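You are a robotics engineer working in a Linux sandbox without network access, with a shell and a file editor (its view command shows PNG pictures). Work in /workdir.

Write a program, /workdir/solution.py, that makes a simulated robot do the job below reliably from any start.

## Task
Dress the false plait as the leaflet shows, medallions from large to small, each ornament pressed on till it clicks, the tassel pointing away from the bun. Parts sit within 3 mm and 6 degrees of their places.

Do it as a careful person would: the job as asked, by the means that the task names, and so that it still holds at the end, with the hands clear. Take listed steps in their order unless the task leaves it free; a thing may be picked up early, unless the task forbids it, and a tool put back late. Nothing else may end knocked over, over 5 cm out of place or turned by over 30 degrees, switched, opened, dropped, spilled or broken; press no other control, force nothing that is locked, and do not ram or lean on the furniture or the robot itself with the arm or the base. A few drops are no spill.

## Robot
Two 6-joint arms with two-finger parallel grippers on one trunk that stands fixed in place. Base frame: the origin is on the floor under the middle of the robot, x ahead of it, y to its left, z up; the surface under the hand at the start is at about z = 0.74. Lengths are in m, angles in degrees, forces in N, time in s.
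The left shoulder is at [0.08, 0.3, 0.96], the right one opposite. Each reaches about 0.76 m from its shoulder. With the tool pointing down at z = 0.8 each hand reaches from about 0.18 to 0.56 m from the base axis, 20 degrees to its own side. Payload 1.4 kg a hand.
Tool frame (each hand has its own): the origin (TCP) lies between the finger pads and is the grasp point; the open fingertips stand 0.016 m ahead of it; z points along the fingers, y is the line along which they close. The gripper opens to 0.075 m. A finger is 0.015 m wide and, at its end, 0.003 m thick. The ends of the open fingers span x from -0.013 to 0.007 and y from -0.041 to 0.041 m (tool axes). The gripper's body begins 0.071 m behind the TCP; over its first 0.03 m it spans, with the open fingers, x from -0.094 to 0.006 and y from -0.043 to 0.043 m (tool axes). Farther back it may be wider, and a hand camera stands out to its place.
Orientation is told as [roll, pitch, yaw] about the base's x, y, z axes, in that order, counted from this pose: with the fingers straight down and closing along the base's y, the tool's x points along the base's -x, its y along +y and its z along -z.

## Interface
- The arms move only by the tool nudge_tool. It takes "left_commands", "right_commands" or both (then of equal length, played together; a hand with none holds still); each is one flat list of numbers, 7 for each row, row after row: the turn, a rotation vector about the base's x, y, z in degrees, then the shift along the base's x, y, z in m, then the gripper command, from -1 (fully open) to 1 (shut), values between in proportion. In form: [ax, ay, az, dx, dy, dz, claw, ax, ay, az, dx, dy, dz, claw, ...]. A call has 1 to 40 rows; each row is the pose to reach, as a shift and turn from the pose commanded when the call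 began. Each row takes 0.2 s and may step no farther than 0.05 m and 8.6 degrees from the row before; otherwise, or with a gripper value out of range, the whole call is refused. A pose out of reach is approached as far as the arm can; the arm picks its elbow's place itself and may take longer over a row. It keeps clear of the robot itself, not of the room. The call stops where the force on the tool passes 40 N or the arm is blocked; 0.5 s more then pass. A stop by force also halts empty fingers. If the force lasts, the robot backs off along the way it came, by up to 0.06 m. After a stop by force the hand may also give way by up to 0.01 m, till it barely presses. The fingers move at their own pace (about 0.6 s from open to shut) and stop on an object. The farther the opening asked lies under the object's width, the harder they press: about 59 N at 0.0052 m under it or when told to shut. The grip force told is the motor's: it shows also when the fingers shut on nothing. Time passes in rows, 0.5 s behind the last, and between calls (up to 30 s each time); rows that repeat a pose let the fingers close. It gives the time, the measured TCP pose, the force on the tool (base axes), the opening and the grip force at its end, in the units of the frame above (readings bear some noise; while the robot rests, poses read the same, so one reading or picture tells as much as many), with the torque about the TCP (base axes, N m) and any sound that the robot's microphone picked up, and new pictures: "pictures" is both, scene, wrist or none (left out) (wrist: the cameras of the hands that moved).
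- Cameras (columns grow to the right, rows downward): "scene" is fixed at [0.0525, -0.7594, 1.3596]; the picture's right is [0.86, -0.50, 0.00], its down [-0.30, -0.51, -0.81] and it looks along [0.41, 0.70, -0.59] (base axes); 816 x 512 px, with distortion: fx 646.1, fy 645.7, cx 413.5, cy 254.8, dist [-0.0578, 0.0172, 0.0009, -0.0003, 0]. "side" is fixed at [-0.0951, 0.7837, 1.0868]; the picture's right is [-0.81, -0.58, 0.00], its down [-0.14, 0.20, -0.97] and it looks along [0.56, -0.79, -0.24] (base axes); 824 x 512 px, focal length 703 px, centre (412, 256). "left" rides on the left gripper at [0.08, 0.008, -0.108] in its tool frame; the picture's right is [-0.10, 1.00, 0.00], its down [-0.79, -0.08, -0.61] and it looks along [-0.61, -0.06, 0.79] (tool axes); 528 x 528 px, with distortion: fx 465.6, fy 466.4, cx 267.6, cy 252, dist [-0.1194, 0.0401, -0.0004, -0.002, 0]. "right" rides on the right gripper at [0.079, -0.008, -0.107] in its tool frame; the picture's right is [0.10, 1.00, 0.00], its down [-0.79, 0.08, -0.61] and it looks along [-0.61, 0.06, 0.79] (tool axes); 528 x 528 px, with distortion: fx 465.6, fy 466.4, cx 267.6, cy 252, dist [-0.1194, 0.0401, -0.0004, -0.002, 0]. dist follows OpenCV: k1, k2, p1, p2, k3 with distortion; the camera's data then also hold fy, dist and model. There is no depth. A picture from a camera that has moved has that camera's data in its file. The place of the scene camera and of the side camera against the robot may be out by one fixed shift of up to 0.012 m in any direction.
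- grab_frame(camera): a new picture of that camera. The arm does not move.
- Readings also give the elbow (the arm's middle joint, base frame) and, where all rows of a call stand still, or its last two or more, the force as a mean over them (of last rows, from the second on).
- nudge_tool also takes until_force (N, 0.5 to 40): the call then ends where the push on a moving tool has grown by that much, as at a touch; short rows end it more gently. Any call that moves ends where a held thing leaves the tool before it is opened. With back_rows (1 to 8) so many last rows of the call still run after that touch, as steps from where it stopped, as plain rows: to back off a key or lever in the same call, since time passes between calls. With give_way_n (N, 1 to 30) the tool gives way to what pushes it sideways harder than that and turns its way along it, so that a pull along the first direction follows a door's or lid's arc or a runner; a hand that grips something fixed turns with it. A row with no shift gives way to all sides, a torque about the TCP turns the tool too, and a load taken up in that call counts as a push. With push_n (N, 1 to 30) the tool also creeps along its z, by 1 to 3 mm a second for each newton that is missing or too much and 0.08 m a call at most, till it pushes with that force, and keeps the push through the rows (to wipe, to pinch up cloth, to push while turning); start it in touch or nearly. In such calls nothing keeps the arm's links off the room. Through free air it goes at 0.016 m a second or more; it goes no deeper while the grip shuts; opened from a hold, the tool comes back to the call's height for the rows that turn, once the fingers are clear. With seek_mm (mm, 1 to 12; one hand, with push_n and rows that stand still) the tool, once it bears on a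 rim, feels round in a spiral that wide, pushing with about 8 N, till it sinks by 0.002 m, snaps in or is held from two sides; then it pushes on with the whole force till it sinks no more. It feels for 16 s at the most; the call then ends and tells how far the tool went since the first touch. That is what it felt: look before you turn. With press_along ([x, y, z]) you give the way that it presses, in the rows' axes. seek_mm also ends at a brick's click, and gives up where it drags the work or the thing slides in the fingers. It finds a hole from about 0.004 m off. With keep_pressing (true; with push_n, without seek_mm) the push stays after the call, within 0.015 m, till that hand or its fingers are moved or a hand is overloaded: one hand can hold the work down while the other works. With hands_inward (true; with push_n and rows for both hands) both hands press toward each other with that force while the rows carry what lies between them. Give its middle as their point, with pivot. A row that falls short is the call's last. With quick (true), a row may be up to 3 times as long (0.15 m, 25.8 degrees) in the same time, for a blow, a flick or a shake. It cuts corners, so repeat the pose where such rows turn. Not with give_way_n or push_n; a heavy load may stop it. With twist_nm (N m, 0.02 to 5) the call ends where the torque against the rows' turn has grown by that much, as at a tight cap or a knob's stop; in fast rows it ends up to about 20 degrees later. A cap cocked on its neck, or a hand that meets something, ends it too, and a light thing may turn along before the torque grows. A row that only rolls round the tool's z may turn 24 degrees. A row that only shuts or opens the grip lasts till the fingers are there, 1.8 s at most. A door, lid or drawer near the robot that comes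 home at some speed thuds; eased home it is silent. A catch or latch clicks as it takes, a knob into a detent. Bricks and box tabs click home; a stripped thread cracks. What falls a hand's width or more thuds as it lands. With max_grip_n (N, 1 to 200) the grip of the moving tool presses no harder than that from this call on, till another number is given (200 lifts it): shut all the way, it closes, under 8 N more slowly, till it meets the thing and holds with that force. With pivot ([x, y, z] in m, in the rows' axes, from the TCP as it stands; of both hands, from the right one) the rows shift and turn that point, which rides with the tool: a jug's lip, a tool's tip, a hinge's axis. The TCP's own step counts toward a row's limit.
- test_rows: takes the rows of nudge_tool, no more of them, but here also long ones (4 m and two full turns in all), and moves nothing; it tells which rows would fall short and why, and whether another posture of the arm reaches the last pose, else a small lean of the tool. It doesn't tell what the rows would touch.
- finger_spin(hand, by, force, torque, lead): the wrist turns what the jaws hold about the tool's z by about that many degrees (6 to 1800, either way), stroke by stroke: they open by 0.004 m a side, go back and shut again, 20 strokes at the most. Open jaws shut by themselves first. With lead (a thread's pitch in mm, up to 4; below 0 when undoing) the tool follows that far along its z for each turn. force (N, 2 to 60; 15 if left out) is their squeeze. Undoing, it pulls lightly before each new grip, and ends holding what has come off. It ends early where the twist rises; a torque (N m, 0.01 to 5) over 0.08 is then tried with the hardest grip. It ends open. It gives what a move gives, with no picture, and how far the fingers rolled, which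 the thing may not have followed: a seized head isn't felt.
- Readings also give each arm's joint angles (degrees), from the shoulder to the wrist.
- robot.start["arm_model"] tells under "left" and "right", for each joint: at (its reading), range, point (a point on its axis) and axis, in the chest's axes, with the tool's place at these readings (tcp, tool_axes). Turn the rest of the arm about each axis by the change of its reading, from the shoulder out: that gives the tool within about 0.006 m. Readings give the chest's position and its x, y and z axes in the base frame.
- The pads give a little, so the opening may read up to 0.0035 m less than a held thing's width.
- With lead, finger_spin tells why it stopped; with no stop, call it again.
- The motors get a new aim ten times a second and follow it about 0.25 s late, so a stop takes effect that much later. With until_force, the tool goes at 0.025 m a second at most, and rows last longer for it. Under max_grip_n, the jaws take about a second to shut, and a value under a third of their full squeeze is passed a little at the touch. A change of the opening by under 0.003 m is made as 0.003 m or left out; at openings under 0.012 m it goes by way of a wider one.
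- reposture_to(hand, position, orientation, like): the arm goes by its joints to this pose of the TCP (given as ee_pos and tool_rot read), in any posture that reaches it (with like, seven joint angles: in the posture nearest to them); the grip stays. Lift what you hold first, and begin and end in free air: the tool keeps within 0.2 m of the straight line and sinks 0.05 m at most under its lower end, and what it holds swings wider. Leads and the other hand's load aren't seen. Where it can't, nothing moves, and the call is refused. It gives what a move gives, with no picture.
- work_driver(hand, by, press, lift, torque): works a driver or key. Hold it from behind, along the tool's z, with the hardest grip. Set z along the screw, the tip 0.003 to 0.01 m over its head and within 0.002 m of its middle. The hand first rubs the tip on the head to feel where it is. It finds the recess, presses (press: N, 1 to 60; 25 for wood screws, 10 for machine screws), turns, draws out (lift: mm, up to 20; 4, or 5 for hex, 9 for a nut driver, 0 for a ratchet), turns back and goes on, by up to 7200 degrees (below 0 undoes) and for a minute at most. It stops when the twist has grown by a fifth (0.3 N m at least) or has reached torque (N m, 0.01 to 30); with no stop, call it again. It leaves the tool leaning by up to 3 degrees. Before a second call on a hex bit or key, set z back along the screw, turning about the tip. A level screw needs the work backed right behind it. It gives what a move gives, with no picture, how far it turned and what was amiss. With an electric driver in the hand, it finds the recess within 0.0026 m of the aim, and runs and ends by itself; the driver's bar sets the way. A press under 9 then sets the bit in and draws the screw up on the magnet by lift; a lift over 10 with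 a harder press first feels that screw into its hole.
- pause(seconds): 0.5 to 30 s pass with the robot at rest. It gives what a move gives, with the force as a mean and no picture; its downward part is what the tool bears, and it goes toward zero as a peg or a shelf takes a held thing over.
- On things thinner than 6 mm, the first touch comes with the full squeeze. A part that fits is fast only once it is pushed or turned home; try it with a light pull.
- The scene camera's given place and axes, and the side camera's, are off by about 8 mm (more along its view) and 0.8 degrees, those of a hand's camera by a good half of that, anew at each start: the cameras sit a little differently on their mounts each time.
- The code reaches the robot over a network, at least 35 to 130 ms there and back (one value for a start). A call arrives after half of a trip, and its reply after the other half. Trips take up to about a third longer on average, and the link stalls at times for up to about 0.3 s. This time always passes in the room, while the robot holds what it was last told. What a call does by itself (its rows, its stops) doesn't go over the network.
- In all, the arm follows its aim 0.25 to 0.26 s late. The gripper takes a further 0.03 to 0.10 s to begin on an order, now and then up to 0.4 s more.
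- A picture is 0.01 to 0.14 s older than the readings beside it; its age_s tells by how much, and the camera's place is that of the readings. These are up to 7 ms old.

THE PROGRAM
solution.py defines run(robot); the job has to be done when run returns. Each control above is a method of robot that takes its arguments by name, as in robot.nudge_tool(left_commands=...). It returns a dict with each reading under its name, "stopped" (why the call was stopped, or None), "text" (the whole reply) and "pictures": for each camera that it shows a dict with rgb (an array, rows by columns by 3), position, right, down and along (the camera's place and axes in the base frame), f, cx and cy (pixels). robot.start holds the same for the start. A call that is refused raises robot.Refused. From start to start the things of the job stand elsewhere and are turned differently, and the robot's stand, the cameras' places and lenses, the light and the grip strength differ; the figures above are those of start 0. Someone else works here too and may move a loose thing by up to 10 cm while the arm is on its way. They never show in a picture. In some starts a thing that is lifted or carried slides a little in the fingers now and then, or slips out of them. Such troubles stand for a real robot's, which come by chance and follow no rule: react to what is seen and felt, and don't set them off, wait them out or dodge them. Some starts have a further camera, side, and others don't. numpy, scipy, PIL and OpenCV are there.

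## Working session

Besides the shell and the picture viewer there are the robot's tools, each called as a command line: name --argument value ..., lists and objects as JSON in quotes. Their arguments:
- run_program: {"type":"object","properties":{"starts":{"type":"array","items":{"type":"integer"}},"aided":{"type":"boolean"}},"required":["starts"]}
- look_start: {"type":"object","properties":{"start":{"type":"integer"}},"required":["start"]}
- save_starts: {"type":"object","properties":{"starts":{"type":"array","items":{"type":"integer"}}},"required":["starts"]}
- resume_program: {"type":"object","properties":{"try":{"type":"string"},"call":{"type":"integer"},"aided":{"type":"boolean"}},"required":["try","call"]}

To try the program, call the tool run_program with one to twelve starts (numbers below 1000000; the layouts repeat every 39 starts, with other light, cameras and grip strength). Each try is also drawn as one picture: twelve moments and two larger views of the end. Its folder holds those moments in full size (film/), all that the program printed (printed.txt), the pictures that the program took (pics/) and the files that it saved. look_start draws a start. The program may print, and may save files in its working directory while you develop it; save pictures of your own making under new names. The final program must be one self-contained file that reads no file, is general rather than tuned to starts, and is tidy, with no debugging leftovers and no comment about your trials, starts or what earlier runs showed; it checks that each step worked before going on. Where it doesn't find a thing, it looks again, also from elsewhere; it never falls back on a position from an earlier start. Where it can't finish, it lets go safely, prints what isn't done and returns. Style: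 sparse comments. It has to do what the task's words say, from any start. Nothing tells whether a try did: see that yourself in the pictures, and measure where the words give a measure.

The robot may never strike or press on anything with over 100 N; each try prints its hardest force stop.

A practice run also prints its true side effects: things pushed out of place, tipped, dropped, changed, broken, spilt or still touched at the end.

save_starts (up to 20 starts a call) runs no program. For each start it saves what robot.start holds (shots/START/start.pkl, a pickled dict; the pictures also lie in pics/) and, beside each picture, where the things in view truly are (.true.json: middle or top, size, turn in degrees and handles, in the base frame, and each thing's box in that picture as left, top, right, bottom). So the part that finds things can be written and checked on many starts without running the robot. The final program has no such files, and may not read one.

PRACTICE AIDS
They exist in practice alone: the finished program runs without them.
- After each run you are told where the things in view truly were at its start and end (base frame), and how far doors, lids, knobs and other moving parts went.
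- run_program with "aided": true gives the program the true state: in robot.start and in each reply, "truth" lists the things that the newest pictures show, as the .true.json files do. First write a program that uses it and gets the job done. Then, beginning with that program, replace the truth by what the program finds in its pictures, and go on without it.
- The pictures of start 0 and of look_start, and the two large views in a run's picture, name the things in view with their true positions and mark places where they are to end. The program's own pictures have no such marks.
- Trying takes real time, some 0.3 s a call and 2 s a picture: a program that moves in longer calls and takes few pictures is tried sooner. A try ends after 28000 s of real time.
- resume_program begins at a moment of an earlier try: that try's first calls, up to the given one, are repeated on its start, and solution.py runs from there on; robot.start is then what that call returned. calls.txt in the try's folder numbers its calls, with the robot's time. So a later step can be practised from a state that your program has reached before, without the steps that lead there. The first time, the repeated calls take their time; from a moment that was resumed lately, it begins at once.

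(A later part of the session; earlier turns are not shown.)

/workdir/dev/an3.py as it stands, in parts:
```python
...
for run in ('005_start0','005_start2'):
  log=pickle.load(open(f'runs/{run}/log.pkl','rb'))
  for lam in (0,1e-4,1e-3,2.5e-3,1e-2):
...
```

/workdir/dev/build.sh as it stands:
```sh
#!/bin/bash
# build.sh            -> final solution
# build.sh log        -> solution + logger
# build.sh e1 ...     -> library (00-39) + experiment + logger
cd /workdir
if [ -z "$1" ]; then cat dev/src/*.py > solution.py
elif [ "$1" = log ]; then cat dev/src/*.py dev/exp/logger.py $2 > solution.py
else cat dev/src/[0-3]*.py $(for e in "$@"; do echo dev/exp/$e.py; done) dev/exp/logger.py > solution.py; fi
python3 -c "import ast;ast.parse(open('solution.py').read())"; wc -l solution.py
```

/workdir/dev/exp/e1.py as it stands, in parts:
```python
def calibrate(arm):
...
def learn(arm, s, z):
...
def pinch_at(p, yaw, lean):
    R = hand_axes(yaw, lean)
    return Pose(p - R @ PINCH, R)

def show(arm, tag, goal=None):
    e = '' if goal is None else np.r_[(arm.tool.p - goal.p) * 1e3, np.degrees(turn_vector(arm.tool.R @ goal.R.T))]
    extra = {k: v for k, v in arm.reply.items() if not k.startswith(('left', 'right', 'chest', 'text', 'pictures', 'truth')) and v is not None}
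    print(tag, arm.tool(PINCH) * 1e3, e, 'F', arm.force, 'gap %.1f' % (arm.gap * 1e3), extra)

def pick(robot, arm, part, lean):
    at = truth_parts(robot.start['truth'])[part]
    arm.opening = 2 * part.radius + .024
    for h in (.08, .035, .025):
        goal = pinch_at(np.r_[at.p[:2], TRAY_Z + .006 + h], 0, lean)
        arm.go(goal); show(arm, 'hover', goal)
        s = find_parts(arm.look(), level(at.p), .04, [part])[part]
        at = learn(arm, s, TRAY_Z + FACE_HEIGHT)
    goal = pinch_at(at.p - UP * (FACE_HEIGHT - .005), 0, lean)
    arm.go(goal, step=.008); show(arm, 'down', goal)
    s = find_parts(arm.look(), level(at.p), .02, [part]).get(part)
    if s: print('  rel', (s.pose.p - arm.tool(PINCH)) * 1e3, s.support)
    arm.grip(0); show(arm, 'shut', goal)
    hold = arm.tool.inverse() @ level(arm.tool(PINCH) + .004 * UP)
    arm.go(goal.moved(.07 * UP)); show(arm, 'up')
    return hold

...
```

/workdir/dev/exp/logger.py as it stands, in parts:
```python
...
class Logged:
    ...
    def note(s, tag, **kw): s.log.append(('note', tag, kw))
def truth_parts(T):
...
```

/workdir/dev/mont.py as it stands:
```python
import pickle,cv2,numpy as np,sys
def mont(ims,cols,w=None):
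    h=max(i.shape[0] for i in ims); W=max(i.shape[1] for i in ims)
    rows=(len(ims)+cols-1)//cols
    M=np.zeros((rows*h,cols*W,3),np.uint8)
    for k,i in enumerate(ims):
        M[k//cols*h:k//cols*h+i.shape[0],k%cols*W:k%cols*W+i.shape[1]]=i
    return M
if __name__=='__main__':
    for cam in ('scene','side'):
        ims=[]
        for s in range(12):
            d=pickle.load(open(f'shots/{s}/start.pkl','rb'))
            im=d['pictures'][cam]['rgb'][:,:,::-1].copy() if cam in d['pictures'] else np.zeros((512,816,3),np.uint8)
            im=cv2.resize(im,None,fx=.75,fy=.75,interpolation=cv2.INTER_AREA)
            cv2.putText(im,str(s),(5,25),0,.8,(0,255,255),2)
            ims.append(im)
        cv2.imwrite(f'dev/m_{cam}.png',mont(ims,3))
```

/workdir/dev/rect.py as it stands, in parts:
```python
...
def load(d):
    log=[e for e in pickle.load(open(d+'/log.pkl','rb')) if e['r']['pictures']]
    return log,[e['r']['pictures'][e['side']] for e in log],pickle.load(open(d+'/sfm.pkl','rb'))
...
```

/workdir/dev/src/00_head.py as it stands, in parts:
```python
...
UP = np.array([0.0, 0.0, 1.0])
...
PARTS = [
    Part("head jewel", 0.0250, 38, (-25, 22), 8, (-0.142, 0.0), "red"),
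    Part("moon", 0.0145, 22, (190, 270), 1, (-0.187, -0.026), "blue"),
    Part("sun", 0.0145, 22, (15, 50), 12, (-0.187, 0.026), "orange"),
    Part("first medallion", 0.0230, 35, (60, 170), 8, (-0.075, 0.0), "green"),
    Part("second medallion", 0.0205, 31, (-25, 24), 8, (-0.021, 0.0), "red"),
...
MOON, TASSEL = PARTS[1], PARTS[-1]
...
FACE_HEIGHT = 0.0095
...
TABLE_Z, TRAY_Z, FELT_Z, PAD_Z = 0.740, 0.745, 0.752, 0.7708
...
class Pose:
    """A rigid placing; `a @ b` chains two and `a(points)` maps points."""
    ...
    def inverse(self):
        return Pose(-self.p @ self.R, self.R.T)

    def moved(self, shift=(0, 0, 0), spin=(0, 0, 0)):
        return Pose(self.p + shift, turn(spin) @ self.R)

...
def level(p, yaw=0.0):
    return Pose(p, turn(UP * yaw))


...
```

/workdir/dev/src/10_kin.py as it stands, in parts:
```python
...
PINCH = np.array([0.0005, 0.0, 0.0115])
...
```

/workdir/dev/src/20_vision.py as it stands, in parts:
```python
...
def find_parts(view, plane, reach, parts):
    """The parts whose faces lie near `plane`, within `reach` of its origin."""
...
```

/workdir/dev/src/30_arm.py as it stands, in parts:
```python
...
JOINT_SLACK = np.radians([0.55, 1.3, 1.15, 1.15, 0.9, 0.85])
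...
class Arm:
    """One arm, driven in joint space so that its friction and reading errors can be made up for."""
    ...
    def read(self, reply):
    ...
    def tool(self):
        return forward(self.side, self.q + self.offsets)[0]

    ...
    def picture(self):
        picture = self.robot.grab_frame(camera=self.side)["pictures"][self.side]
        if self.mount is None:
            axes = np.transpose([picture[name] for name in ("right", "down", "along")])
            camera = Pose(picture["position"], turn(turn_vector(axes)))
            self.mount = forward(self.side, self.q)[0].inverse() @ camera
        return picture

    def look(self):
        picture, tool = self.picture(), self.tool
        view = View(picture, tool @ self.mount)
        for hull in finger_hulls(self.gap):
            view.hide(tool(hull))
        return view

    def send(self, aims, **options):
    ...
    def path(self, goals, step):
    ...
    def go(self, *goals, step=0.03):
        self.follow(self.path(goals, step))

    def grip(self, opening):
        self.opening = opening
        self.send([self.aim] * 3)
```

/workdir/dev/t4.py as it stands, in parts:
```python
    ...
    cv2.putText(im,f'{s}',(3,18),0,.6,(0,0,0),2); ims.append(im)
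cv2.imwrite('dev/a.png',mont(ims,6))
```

run_program --starts '[0]' --aided true

```text
start 0: the program ran to its end; ended at 134 s after 99 calls; force stops 0; side effects: none; picture: runs/009_start0/film.png
truly, at the start (base frame, m): false plait middle [0.355, 0.006, 0.759], turned -93.0 degrees; large head jewel middle [0.461, -0.395, 0.75], turned -90.0 degrees; sun ornament middle [0.414, 0.293, 0.75], turned -89.0 degrees; moon ornament middle [0.374, -0.31, 0.75], turned -90.0 degrees; large medallion middle [0.499, 0.382, 0.75], turned -89.0 degrees; large medallion middle [0.501, 0.297, 0.75], turned -89.0 degrees; medium medallion middle [0.466, -0.31, 0.75], turned -90.0 degrees; small medallion middle [0.412, 0.383, 0.75], turned -89.0 degrees; small medallion middle [0.455, 0.339, 0.75], turned -89.0 degrees; plait tassel middle [0.381, -0.388, 0.754], turned -90.0 degrees; jewellery tray middle [0.458, 0.339, 0.745], turned -89.0 degrees; jewellery tray middle [0.421, -0.355, 0.745], turned -90.0 degrees; school bottle middle [0.318, -0.63, 0.813], turned -90.0 degrees; plait leaflet middle [0.572, -0.026, 0.873], turned -90.0 degrees; folded uniform t-shirt middle [0.19, 0.655, 0.771], turned -89.0 degrees; folded uniform t-shirt middle [0.193, 0.659, 0.75], turned -91.0 degrees
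truly, at the end (base frame, m): false plait middle [0.355, 0.006, 0.759], turned -93.0 degrees; large head jewel middle [0.461, -0.395, 0.75], turned -90.0 degrees; sun ornament middle [0.39, 0.191, 0.779], turned -89.0 degrees; moon ornament middle [0.374, -0.31, 0.75], turned -90.0 degrees; large medallion middle [0.359, 0.08, 0.779], turned -88.0 degrees; large medallion middle [0.356, 0.027, 0.779], turned -88.0 degrees; medium medallion middle [0.466, -0.31, 0.75], turned -90.0 degrees; small medallion middle [0.412, 0.383, 0.75], turned -89.0 degrees; small medallion middle [0.455, 0.339, 0.75], turned -89.0 degrees; plait tassel middle [0.381, -0.388, 0.754], turned -90.0 degrees; plait leaflet middle [0.572, -0.026, 0.873], turned -90.0 degrees; jewellery tray middle [0.421, -0.355, 0.745], turned -90.0 degrees; school bottle middle [0.318, -0.63, 0.813], turned -90.0 degrees; jewellery tray middle [0.458, 0.339, 0.745], turned -89.0 degrees; bottle leaflet middle [0.517, -0.76, 0.873], turned -90.0 degrees
en
  learn [-1.58 -0.27 -0.11] [1.   0.31 0.3 ] [ 0.   -0.4   2.14  1.61 -0.32 -1.  ] 60
  off [-1.51  2.62 10.78]
  true [-1.13  1.84 13.2 ] 0
over [340.55  32.25 788.2 ] [ 1.55  0.04 -1.15  0.11 -0.19  0.22] F [-0.1  1.1  1.2] gap 39.8 {'time_s': 112.8}
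  held not seen
  learn [-0.98 -0.22 -0.  ] [1.   0.31 0.3 ] [ 0.   -0.33  2.13  1.56 -0.35 -0.94] 58
  off [-0.32  1.62 10.85]
  true [-0.08  0.9  13.2 ] 0
seat [341.97  31.01 781.28] [ 3.01 -0.77  4.31 -0.1  -0.27  0.02] F [-0.4 -1.1  2.2] gap 39.8 {'time_s': 115.5}
  held not seen
  true [0.87 1.95 6.2 ] 0 [0.777, 0.788] [355.    6.  770.8]
seek [340.22  32.37 776.77] [ 1.03  0.65 -0.28 -0.14 -1.46 -0.68] F [-1.1 -1.4  3.6] gap 39.8 {'stopped': 'stopped in row 3 (left hand): it sank and bears again, or is held from two sides; the commanded pose is now the measured one', 'time_s': 129.8, 'the left tool went since the first touch': [-0.002, 0.0009, -0.004], 'heard': 'snap', 'stopped in row 3 (left hand)': 'it sank and bears again, or is held from two sides; the commanded pose is now the measured one'}
time_s: 129.8
left_ee_pos: [0.3507, 0.0176, 0.7958]
left_tool_rot: [-3.3, -26.0, 2.7]
left_ft_force: [-1.1, -1.4, 3.6]
left_mean force: [-2.75, 1.45, 10.57]
left_moment: [0.25, 0.11, 0.01]
left_finger_gap: 0.0398
left_grip_force: 59.0
left_joint angles: [46.9, 29.9, 0.0, 111.8, 18.3, 107.2, 45.8]
left_elbow: [0.164, 0.189, 1.189]
right_ee_pos: [0.2965, -0.3952, 0.9593]
right_tool_rot: [0.4, 1.9, -0.9]
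right_ft_force: [0.4, -0.4, 1.6]
right_mean force: [-0.02, 0.01, 0.04]
right_moment: [0.0, 0.01, -0.01]
right_finger_gap: 0.075
right_grip_force: 0.0
right_joint angles: [-18.8, 7.2, 0.0, 102.0, 72.7, 90.2, -17.8]
right_elbow: [0.11, -0.3171, 1.2221]
left joints allow a turn about the tool's z of: [170.0, -70.0]
the left tool went since the first touch: [-0.002, 0.0009, -0.004]
chest position: [0.0, -0.0, 0.9601]
chest axes: [[1.0, 0.0, 0.0001], [0.0, 1.0, 0.0], [-0.0001, 0.0, 1.0]]
heard: snap
stopped in row 3 (left hand): it sank and bears again, or is held from two sides; the commanded pose is now the measured one
  held not seen
  true [-0.02 -0.1   2.2 ] 1 [0.773, 0.785] [355.    6.  770.8]
open [340.03  32.08 776.97] [ 0.85  0.36 -0.09 -0.14 -1.47 -0.68] F [0.7 0.  0.8] gap 50.8 {'time_s': 131.5}
  seen [ 0.53  1.5  -0.78]
{'name': 'large medallion', 'centre': [0.356, 0.027, 0.779], 'size': [0.041, 0.041, 0.011], 'yaw': -88.0, 'tilt': 0, 'foot_top_z': [0.773, 0.784]} [0.35 0.01 0.77] -1.6231562043547265
```

```bash
cd /workdir && head -150 runs/009_start0/printed.txt | sed "s/{'time_s': [0-9.]*}//"
```

```text
mount [ 7.82  0.14 -1.71] [array([ 7.82,  0.15, -1.72]), array([ 7.82,  0.14, -1.71])]
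===== first medallion joint
hover [500.28 382.58 830.36] [ 1.24  0.6  -0.65 -0.09 -0.2  -0.04] F [-0.3  0.8  0. ] gap 70.0 
  learn [-2.69 -0.83  2.2 ] [1.1  0.5  0.48] [ 0.   -0.19  0.55  1.74 -0.28  0.25] 45
hover [486.55 379.89 783.74] [-3.89 -0.11 -2.21 -0.11  0.8   0.1 ] F [-1.9  0.2 -0.1] gap 70.0 
  learn [-0.74 -0.05  0.04] [1.04 0.41 0.42] [ 0.   -0.08  0.47  1.74 -0.3   0.26] 38
hover [492.28 381.7  779.96] [ 1.86  0.77  3.93  0.13 -0.47  0.21] F [-4.2 -0.6 -0.3] gap 70.0 
  learn [-0.02  0.2   0.2 ] [1.04 0.4  0.4 ] [ 0.   -0.1   0.49  1.8  -0.22  0.2 ] 39
down [488.32 379.72 752.04] [-1.16 -1.54  2.05 -0.08 -0.29 -0.13] F [-4.6 -1.   0.4] gap 70.0 
shut [488.45 380.73 752.42] [-1.05 -0.56  2.43  0.01 -0.39  0.01] F [-2.5 -1.   0.5] gap 44.5 
up [490.63 381.17 819.91]  F [4.1 1.1 0. ] gap 44.5 
  held not seen
over [356.58  81.75 819.15] [-2.24  0.79 -2.11  0.47  0.54 -0.43] F [-0.4  0.3 -0.2] gap 44.5 
  held not seen
  learn [-5.21  0.81  0.82] [1.02 0.31 0.3 ] [ 0.   -0.73  2.02  1.51 -0.72 -1.51] 80
  off [-2.62  6.74 38.69]
  true [-2.42  5.96 38.2 ] 2
over [343.65  83.74 795.89] [ 0.48 -0.1  -1.75  0.08  0.16  0.12] F [-0.5 -0.4  0.2] gap 44.5 
  held not seen
  learn [-2.51  0.66 -0.19] [1.04 0.35 0.31] [ 0.   -0.71  2.24  1.46 -0.52 -1.5 ] 57
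  off [-0.33  2.17 17.97]
  true [-0.21  2.07 18.2 ] 0
over [340.12  86.57 787.77] [-0.59  1.72 -1.2   0.18  0.09  0.12] F [ 2.2 -1.7 -0.9] gap 44.5 
  held not seen
  learn [-1.4   0.43 -0.06] [1.04 0.34 0.33] [ 0.   -0.64  2.28  1.49 -0.43 -1.52] 48
  off [-1.58 -0.53 10.63]
  true [-2.05 -1.03 11.2 ] 0
over [340.25  87.43 788.06] [-0.02  1.77 -0.51  0.08  0.24  0.19] F [-1.3 -0.1 -0.3] gap 44.5 
  held not seen
  learn [-0.57  0.19 -0.12] [1.03 0.34 0.32] [ 0.   -0.62  2.3   1.49 -0.36 -1.5 ] 53
  off [-0.61 -0.64 11.44]
  true [-1.   -1.98 11.2 ] 1
seat [341.5   86.67 779.7 ] [ 0.62 -0.37  3.26 -0.12 -0.18  0.07] F [-1.2  1.   1.1] gap 44.5 
  held not seen
  true [0.89 0.12 3.2 ] 1 [0.774, 0.786] [355.    6.  770.8]
push1 [341.06  86.97 779.22] [ 0.2  -0.06  2.79 -0.12 -0.08  0.07] F [-0.4 -0.5  3.6] gap 44.5 
     dq [-0.03  1.32  0.65  0.44 -0.29 -0.05]
push2 [340.45  86.69 778.45] [-0.4  -0.34  2.02 -0.12  0.02 -0.02] F [-0.4  0.6  6.4] gap 44.5 
     dq [ 0.03  2.04  1.18  1.4  -0.52 -0.05]
push3 [339.81  87.   777.88] [-1.01 -0.03  1.46 -0.12  0.12 -0.02] F [-0.8 -0.2  8.8] gap 44.5 
     dq [ 0.03  2.85  1.63  2.35 -0.79 -0.06]
push4 [339.45  86.99 777.11] [-1.33 -0.03  0.71 -0.13  0.32 -0.11] F [-0.6 -0.7 11.7] gap 44.5 
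     dq [-0.01  3.53  2.25  3.23 -0.94  0.02]
  held not seen
  true [-0.11  0.07  3.2 ] 1 [0.774, 0.785] [355.    6.  770.8]
push5 [338.72  87.21 776.54] [-2.04  0.19  0.14 -0.13  0.42 -0.11] F [-0.2  0.2 15.5] gap 44.5 
     dq [ 0.    4.34  2.69  4.15 -1.18 -0.02]
push6 [337.15  87.68 775.04] [-3.56  0.64 -1.34  0.04  0.73 -0.22] F [-0.4 -0.3 19.8] gap 44.5 {'time_s': 37.5, 'heard': 'snap'}
     dq [ 0.08  4.98  3.18  5.   -1.43 -0.01]
push7 [334.85  88.67 773.35] [-5.78  1.59 -3.    0.22  1.13 -0.23] F [-1.   0.  21.2] gap 44.5 
     dq [ 0.14  5.68  3.51  5.8  -1.71 -0.1 ]
push8 [334.75  88.39 773.18] [-5.87  1.3  -3.16  0.31  1.23 -0.29] F [-1.1  1.2 23.3] gap 44.5 
     dq [ 0.18  6.39  4.24  6.59 -2.1  -0.12]
  held not seen
  true [-0.11  0.07  2.2 ] 1 [0.773, 0.784] [355.    6.  770.8]
open [340.76  86.38 778.04] [-0.1  -0.63  1.6  -0.21 -0.08 -0.06] F [-2.3  1.8  1.3] gap 55.5 
  seen [0.11 1.4  0.06]
{'name': 'large medallion', 'centre': [0.359, 0.081, 0.779], 'size': [0.046, 0.046, 0.011], 'yaw': -88.0, 'tilt': 0, 'foot_top_z': [0.773, 0.784]} [0.35 0.01 0.77] -1.6231562043547265
===== sun cart
hover [413.96 293.61 831.09] [-0.09  0.65  0.08 -0.33 -0.23  0.37] F [-0.5  0.9  0.7] gap 52.5 
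  learn [ 7.77 -0.21 -0.91] [1.3  0.93 1.4 ] [ 0.    0.11  0.41  2.11 -0.51 -2.01] 34
hover [402.56 288.78 784.07] [-2.04 -3.08 -1.92 -0.52  0.13  0.53] F [ 0.8 -0.8 -1.6] gap 52.5 
  learn [ 2.03 -0.48  0.13] [1.13 0.57 0.54] [ 0.   -0.05  0.43  2.12 -0.55 -1.97] 43
hover [407.86 291.93 777.47] [ 2.96 -2.15  1.43 -0.24 -0.7  -0.01] F [ 3.  -0.6 -0.7] gap 52.5 
  learn [ 0.98 -0.56  0.48] [1.1  0.51 0.5 ] [ 0.   -0.11  0.44  2.22 -0.57 -1.73] 47
down [404.83 291.24 751.11] [ 0.47 -1.04  1.86 -0.19 -0.14 -0.11] F [-1.   0.4  3.1] gap 52.5 
shut [405.38 291.56 751.19] [ 0.97 -0.74  1.92 -0.09 -0.34 -0.07] F [0.3 0.  0.8] gap 27.8 
up [409.71 292.04 823.23]  F [1.  1.  0.2] gap 27.8 
  held not seen
over [368.57 199.32 819.64] [-0.21  0.64 -1.48  0.06  0.1  -0.51] F [ 0.5  0.8 -0.6] gap 27.8 
  held not seen
  learn [-2.4  -0.11  0.07] [1.07 0.31 0.31] [ 0.   -0.37  1.06  1.98 -0.57 -1.84] 65
  off [-7.76 -9.89 40.54]
  true [ -6.83 -15.13  42.2 ] 0
over [379.83 190.77 796.05] [ 3.89 -1.72 -1.89  0.05 -0.41  0.41] F [ 2.5 -1.5 -0.7] gap 27.8 
  held not seen
  no plait
over [379.59 190.05 790.21] [ 3.65 -2.39  0.27 -0.14 -0.42 -0.08] F [ 2.1 -0.5 -0.8] gap 27.8 
  held not seen
  no plait
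over [372.6  194.86 787.38] [-3.14  2.34 -2.49  0.26  0.6   0.01] F [ 0.2 -0.5 -0.1] gap 27.8 
  held not seen
  no plait
seat [378.62 191.75 780.53] [ 2.68 -0.75  2.58 -0.05 -0.51 -0.07] F [ 1.1 -0.5  0.1] gap 27.8 
  held not seen
  true [0.93 1.52 4.2 ] 0 [0.775, 0.786] [355.    6.  770.8]
push1 [378.62 191.95 780.14] [ 2.68 -0.56  2.19 -0.05 -0.51  0.03] F [-0.4  0.6  2.8] gap 27.8 
     dq [-0.    1.08  0.59 -1.17 -0.13  0.02]
push2 [378.69 192.04 779.26] [ 2.76 -0.47  1.32 -0.05 -0.41  0.03] F [-2.5  1.3  6.6] gap 27.8 
     dq [-0.04  1.77  0.94 -2.31 -0.08  0.05]
push3 [378.78 192.14 778.87] [ 2.86 -0.37  0.93 -0.06 -0.41  0.03] F [-3.1  0.5 10.6] gap 27.8 
     dq [-0.07  2.62  1.2  -3.41 -0.07  0.07]
push4 [378.9  192.52 778.36] [ 2.96  0.01  0.41 -0.05 -0.51  0.03] F [-4.4  0.7 14.7] gap 27.8 
     dq [-0.12  3.53  1.3  -4.31 -0.08  0.13]
  held not seen
  true [0.89 2.52 3.2 ] 0 [0.774, 0.785] [355.    6.  770.8]
push5 [379.19 192.52 777.67] [ 3.25  0.01 -0.28 -0.06 -0.51  0.03] F [-5.9  1.8 20. ] gap 27.8 
     dq [-0.14  4.32  1.54 -5.35 -0.08  0.15]
push6 [378.56 192.56 776.31] [ 2.64  0.03 -1.63  0.04 -0.41  0.07] F [-7.6  2.2 24.7] gap 27.8 {'time_s': 80.0, 'heard': 'snap'}
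     dq [-0.07  5.09  1.66 -6.36 -0.16  0.07]
push7 [378.44 192.64 775.63] [ 2.53  0.13 -2.31  0.03 -0.31 -0.03] F [-9.   1.5 28.2] gap 27.8 
     dq [-0.11  5.94  1.85 -7.49 -0.07  0.18]
push8 [376.93 193.11 772.53] [ 1.11  0.55 -5.37  0.28  0.1  -0.21] F [-10.    2.7  32.2] gap 27.8 
     dq [-0.06  6.4   1.94 -8.49 -0.11  0.33]
  held not seen
  true [ 0.47 -1.73  2.2 ] 0 [0.773, 0.784] [355.    6.  770.8]
open [380.08 191.71 778.72] [ 4.09 -0.77  0.75 -0.06 -0.81 -0.38] F [-1.5  0.2  2. ] gap 38.7 
  seen [ 0.    1.63 -1.25]
{'name': 'sun ornament', 'centre': [0.389, 0.191, 0.779], 'size': [0.029, 0.029, 0.011], 'yaw': -89.0, 'tilt': 0, 'foot_top_z': [0.773, 0.784]} [0.35 0.01 0.77] -1.6231562043547265
===== second medallion seek
hover [503.48 298.27 833.11] [ 2.47  1.3   2.11 -0.19 -0.03  0.09] F [-0.9 -0.2 -0.1] gap 64.8 
  learn [ 1.96 -0.17  0.2 ] [1.14 0.63 0.81] [ 0.   -0.68  1.3   1.96 -0.56 -1.8 ] 36
hover [490.47 292.53 785.22] [ 0.99 -2.17 -0.78 -0.36  0.08  0.06] F [-1.3  0.3  0.5] gap 64.8 
  learn [-0.48 -0.34  0.54] [1.06 0.44 0.47] [ 0.   -0.64  1.33  2.06 -0.57 -1.63] 37
hover [491.29 293.76 780.15] [ 3.04 -0.96  4.1  -0.23 -0.75 -0.12] F [-2.3 -0.4  1.8] gap 64.8 
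  learn [ 0.28 -0.29  0.64] [1.05 0.43 0.47] [ 0.   -0.73  1.46  2.16 -0.57 -1.45] 36
down [485.52 294.7  751.37] [-1.42 -0.58  1.76 -0.16  0.01 -0.27] F [-2.1  0.5  2. ] gap 64.8 
shut [485.84 295.18 751.55] [-1.12 -0.11  1.93 -0.16 -0.09 -0.27] F [-1.2 -0.2  0.6] gap 39.8 
up [486.38 295.49 816.24]  F [-1.5  0.2 -1.2] gap 39.8 
  held not seen
over [347.12  31.65 819.38] [-0.33  4.68 -2.98  1.1   0.07  0.03] F [-0.9  0.3 -1.1] gap 39.8 
  held not seen
  learn [-5.46  0.22 -0.18] [1.01 0.31 0.3 ] [ 0.   -0.71  2.11  1.8  -0.44 -1.32] 74
  off [-1.91  4.79 37.72]
  true [-2.28  4.79 39.2 ] 1
over [341.42  34.71 797.27] [ 0.69  2.8  -1.75  0.21 -0.37  0.29] F [ 0.1  0.6 -1.1] gap 39.8 
  held not seen
  learn [-2.85  0.02 -0.21] [1.   0.31 0.31] [ 0.   -0.53  2.17  1.7  -0.33 -1.13] 53
  off [-3.1   1.68 18.14]
  true [-3.12  1.74 20.2 ] 0
over [341.42  33.97 788.76] [ 1.85  1.82 -1.11  0.32 -0.17  0.21] F [-0.9 -0.6 -0.4] gap 39.8 
  held not seen
  learn [-1.58 -0.27 -0.11] [1.   0.31 0.3 ] [ 0.   -0.4   2.14  1.61 -0.32 -1.  ] 60
  off [-1.51  2.62 10.78]
  true [-1.13  1.84 13.2 ] 0
over [340.55  32.25 788.2 ] [ 1.55  0.04 -1.15  0.11 -0.19  0.22] F [-0.1  1.1  1.2] gap 39.8 
  held not seen
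  learn [-0.98 -0.22 -0.  ] [1.   0.31 0.3 ] [ 0.   -0.33  2.13  1.56 -0.35 -0.94] 58
  off [-0.32  1.62 10.85]
  true [-0.08  0.9  13.2 ] 0
seat [341.97  31.01 781.28] [ 3.01 -0.77  4.31 -0.1  -0.27  0.02] F [-0.4 -1.1  2.2] gap 39.8 
  held not seen
  true [0.87 1.95 6.2 ] 0 [0.777, 0.788] [355.    6.  770.8]
seek [340.22  32.37 776.77] [ 1.03  0.65 -0.28 -0.14 -1.46 -0.68] F [-1.1 -1.4  3.6] gap 39.8 {'stopped': 'stopped in row 3 (left hand): it sank and bears again, or is held from two sides; the commanded pose is now the measured one', 'time_s': 129.8, 'the left tool went since the first touch': [-0.002, 0.0009, -0.004], 'heard': 'snap', 'stopped in row 3 (left hand)': 'it sank and bears again, or is held from two sides; the commanded pose is now the measured one'}
time_s: 129.8
left_ee_pos: [0.3507, 0.0176, 0.7958]
left_tool_rot: [-3.3, -26.0, 2.7]
left_ft_force: [-1.1, -1.4, 3.6]
left_mean force: [-2.75, 1.45, 10.57]
left_moment: [0.25, 0.11, 0.01]
```

```bash
cd /workdir && cat > dev/pics.py <<'EOF'
import sys,pickle,cv2,numpy as np;sys.path.insert(0,'dev')
from mont import mont
def pics(run):
    log=pickle.load(open(f'runs/{run}/log.pkl','rb')); out=[]
    for i,(n,kw,r) in enumerate(log):
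        if n=='grab_frame': out.append((i,r['pictures'][kw['camera']]))
    return out
if __name__=='__main__':
    P=pics(sys.argv[1]); sel=eval('np.r_['+sys.argv[2]+']') if len(sys.argv)>2 else range(len(P))
    sc=float(sys.argv[3]) if len(sys.argv)>3 else .75
    ims=[]
    for k in sel:
        if k>=len(P): break
        im=cv2.resize(P[k][1]['rgb'][:,:,::-1].copy(),None,fx=sc,fy=sc,interpolation=cv2.INTER_AREA if sc<1 else cv2.INTER_CUBIC); cv2.putText(im,f'{k%len(P)}/{P[k][0]}',(4,im.shape[0]-8),0,.7,(0,255,255),2); ims.append(im)
    print(len(P)); cv2.imwrite('dev/a.png',mont(ims,min(len(ims),int(1600/(528*sc)))))
EOF
python3 dev/pics.py 009_start0 2:14
```

```text
40
```

View /workdir/dev/a.png

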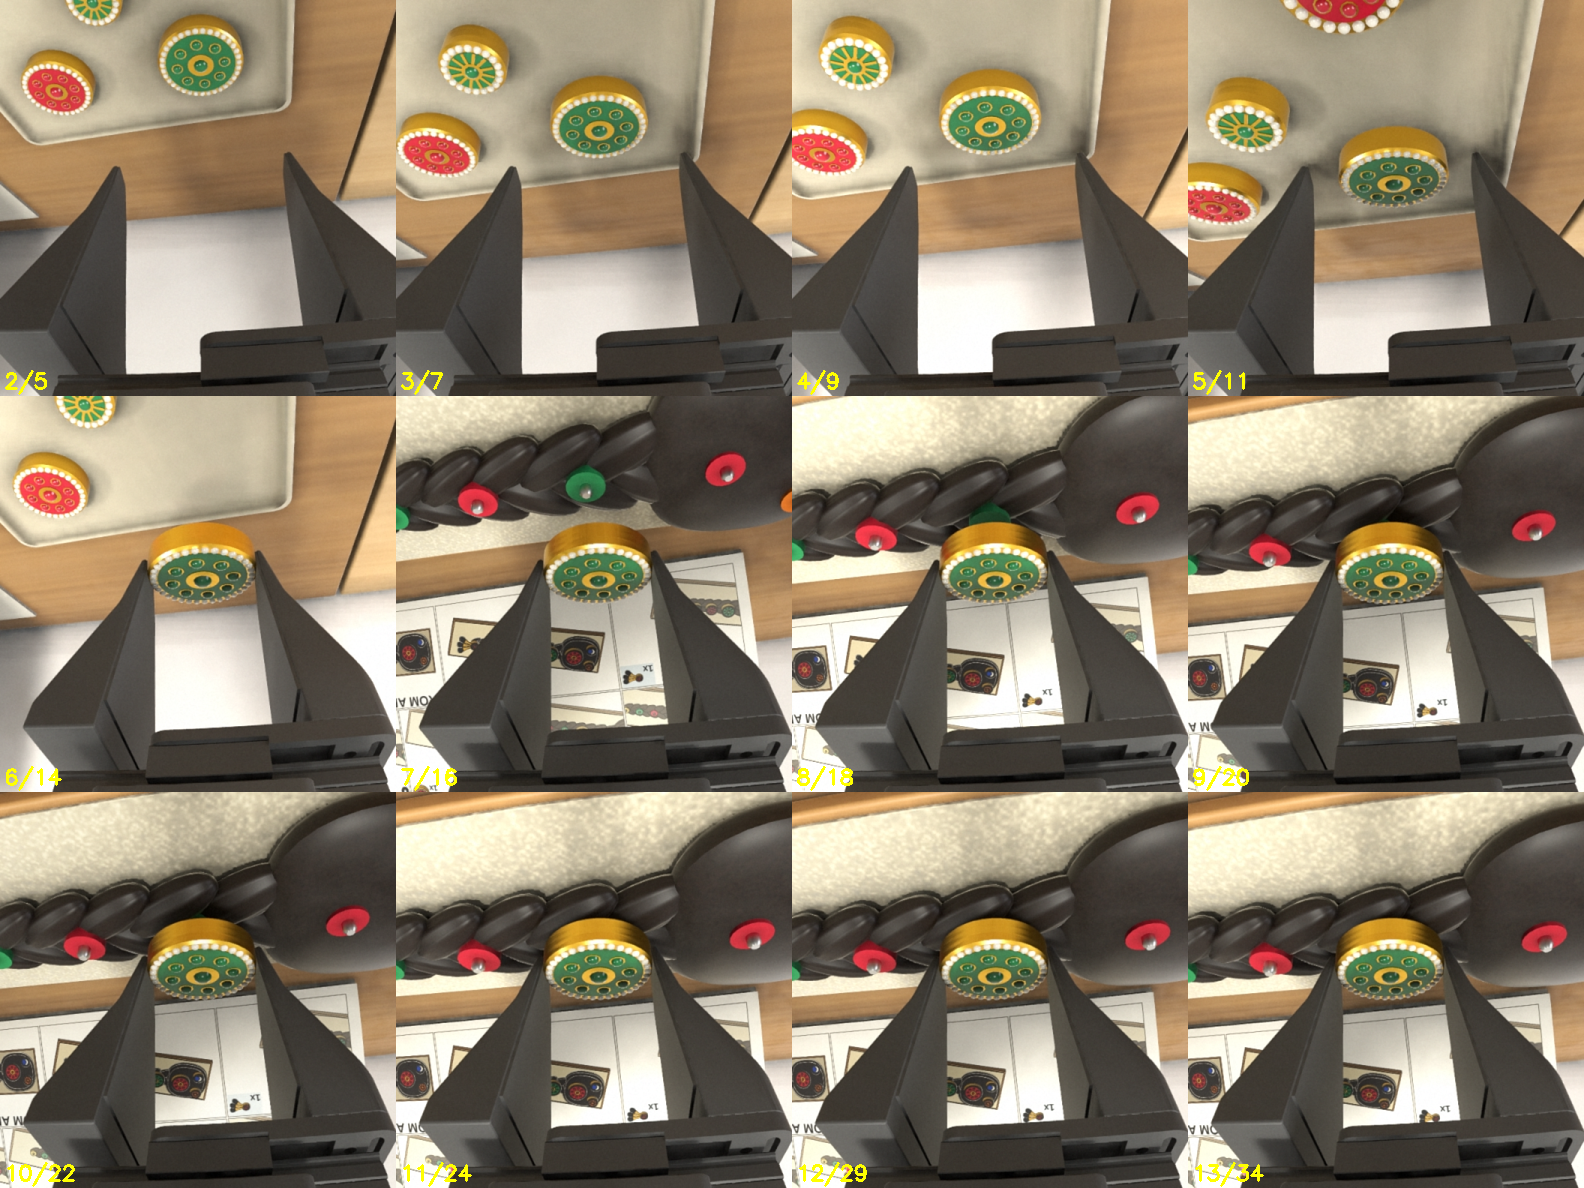

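```bash
cd /workdir
python3 - <<'EOF'
import sys;sys.path.insert(0,'dev')
from pics import *
P=pics('009_start0')
ims=[cv2.resize(P[k][1]['rgb'][y:y+130,185:365,::-1],None,fx=4.2,fy=4.2,interpolation=cv2.INTER_CUBIC) for k,y in ((4,88),(9,155),(17,100),(21,155),(33,155),(24,155))]
cv2.imwrite('dev/a.png',mont(ims,2))
EOF
```

```text
(no output)
```

View /workdir/dev/a.png

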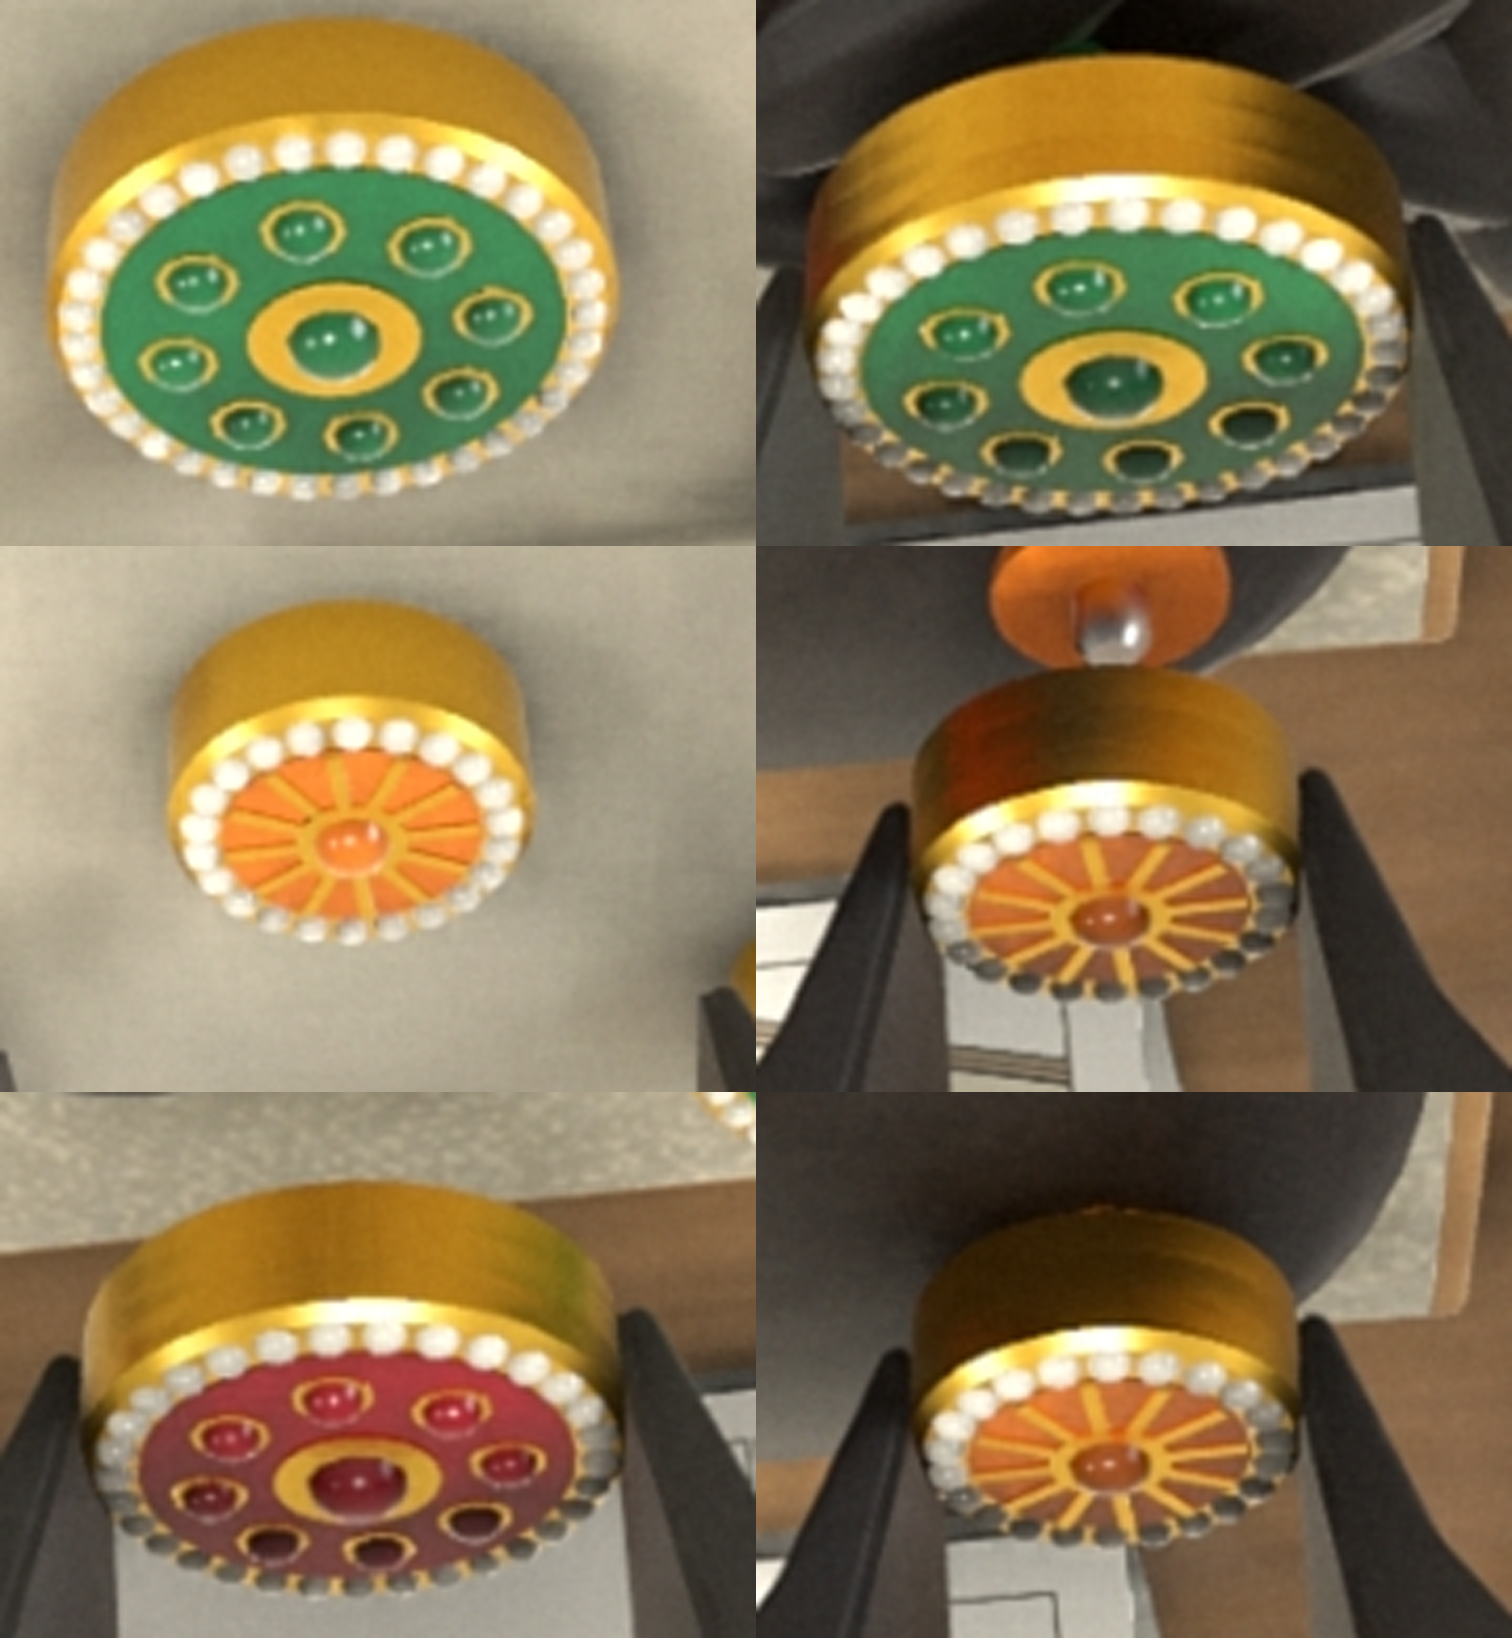

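```bash
cd /workdir && python3 - <<'EOF'
s=open('dev/exp/e1.py').read()
open('dev/exp/e0.py','w').write(s[:s.index('def pick(')])
EOF
cat > dev/exp/e2.py <<'EOF'
def follow(self, path):
    way, aims = np.zeros(6), [self.q]
    for before, after in zip(path, path[1:]):
        way = np.clip(way + (after - before) / np.radians(0.1), -1, 1)
        aims.append(after + way * JOINT_SLACK)
    self.send(aims + [aims[-1]] * 2 + [path[-1]])
    self.robot.note('move', side=self.side, path=path, way=way, q=self.q, peak=aims[-1])
Arm.follow = follow
def run(robot):
    rng = np.random.default_rng(1)
    for side, ks in (('left', (3, 4, 6, 7, 2)), ('right', (0, 1, 5, 8))):
        arm = Arm(robot, side); arm.aim = arm.q
        if side == 'right': arm.read(last)
        calibrate(arm)
        T = truth_parts(robot.start['truth'])
        for k in ks:
            part = PARTS[k]
            T.update(truth_parts(robot.last.get('truth', [])))
            if part not in T: print('no truth', part.name); continue
            at = T[part]; yaw = 0
            lean = np.clip((at.p[0] - .3) * 2.2, .05, .7)
            if part is TASSEL: yaw = at.yaw + np.radians(90 + 65)
            arm.opening = 2 * part.radius + .024
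            ok = False
            for h, dl, dy in ((.08, 0, 0), (.04, .1, .5), (.035, 0, 0)):
                goal = pinch_at(np.r_[at.p[:2], TRAY_Z + .006 + h], yaw - dy, lean + dl)
                arm.go(goal)
                s = find_parts(arm.look(), level(at.p), .04, [part]).get(part)
                robot.note('pic', part=k, held=False, tool=vars(arm.tool), mount=vars(arm.mount), gap=arm.gap, at=vars(Pose(at.p, at.R)))
                if s: at = learn(arm, s, TRAY_Z + FACE_HEIGHT); ok = True
                else: print('miss', part.name, h)
            if not ok: continue
            goal = pinch_at(at.p - UP * (FACE_HEIGHT - .005), yaw, lean)
            arm.go(goal, step=.008); robot.note('contact'); show(arm, 'down', goal)
            arm.grip(0); show(arm, 'shut ' + part.name, goal)
            hold = arm.tool.inverse() @ level(arm.tool(PINCH) + .004 * UP, at.yaw); rest = arm.tool
            for h, dl in ((.03, 0), (.06, .15)):
                arm.go(pinch_at(rest(PINCH) + h * UP, yaw, lean + dl)); arm.look()
                robot.note('pic', part=k, held=True, tool=vars(arm.tool), mount=vars(arm.mount), gap=arm.gap, at=vars(arm.tool @ hold))
            for i in range(5):
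                arm.go(rest.moved(.04 * UP + rng.normal(size=3) * .002), step=.008)
            arm.go(rest, step=.008); robot.note('contact')
            arm.grip(2 * part.radius + .012)
            arm.go(rest.moved(.07 * UP))
        last = arm.reply
EOF
dev/build.sh e0 e2
```

```text
708 solution.py
```

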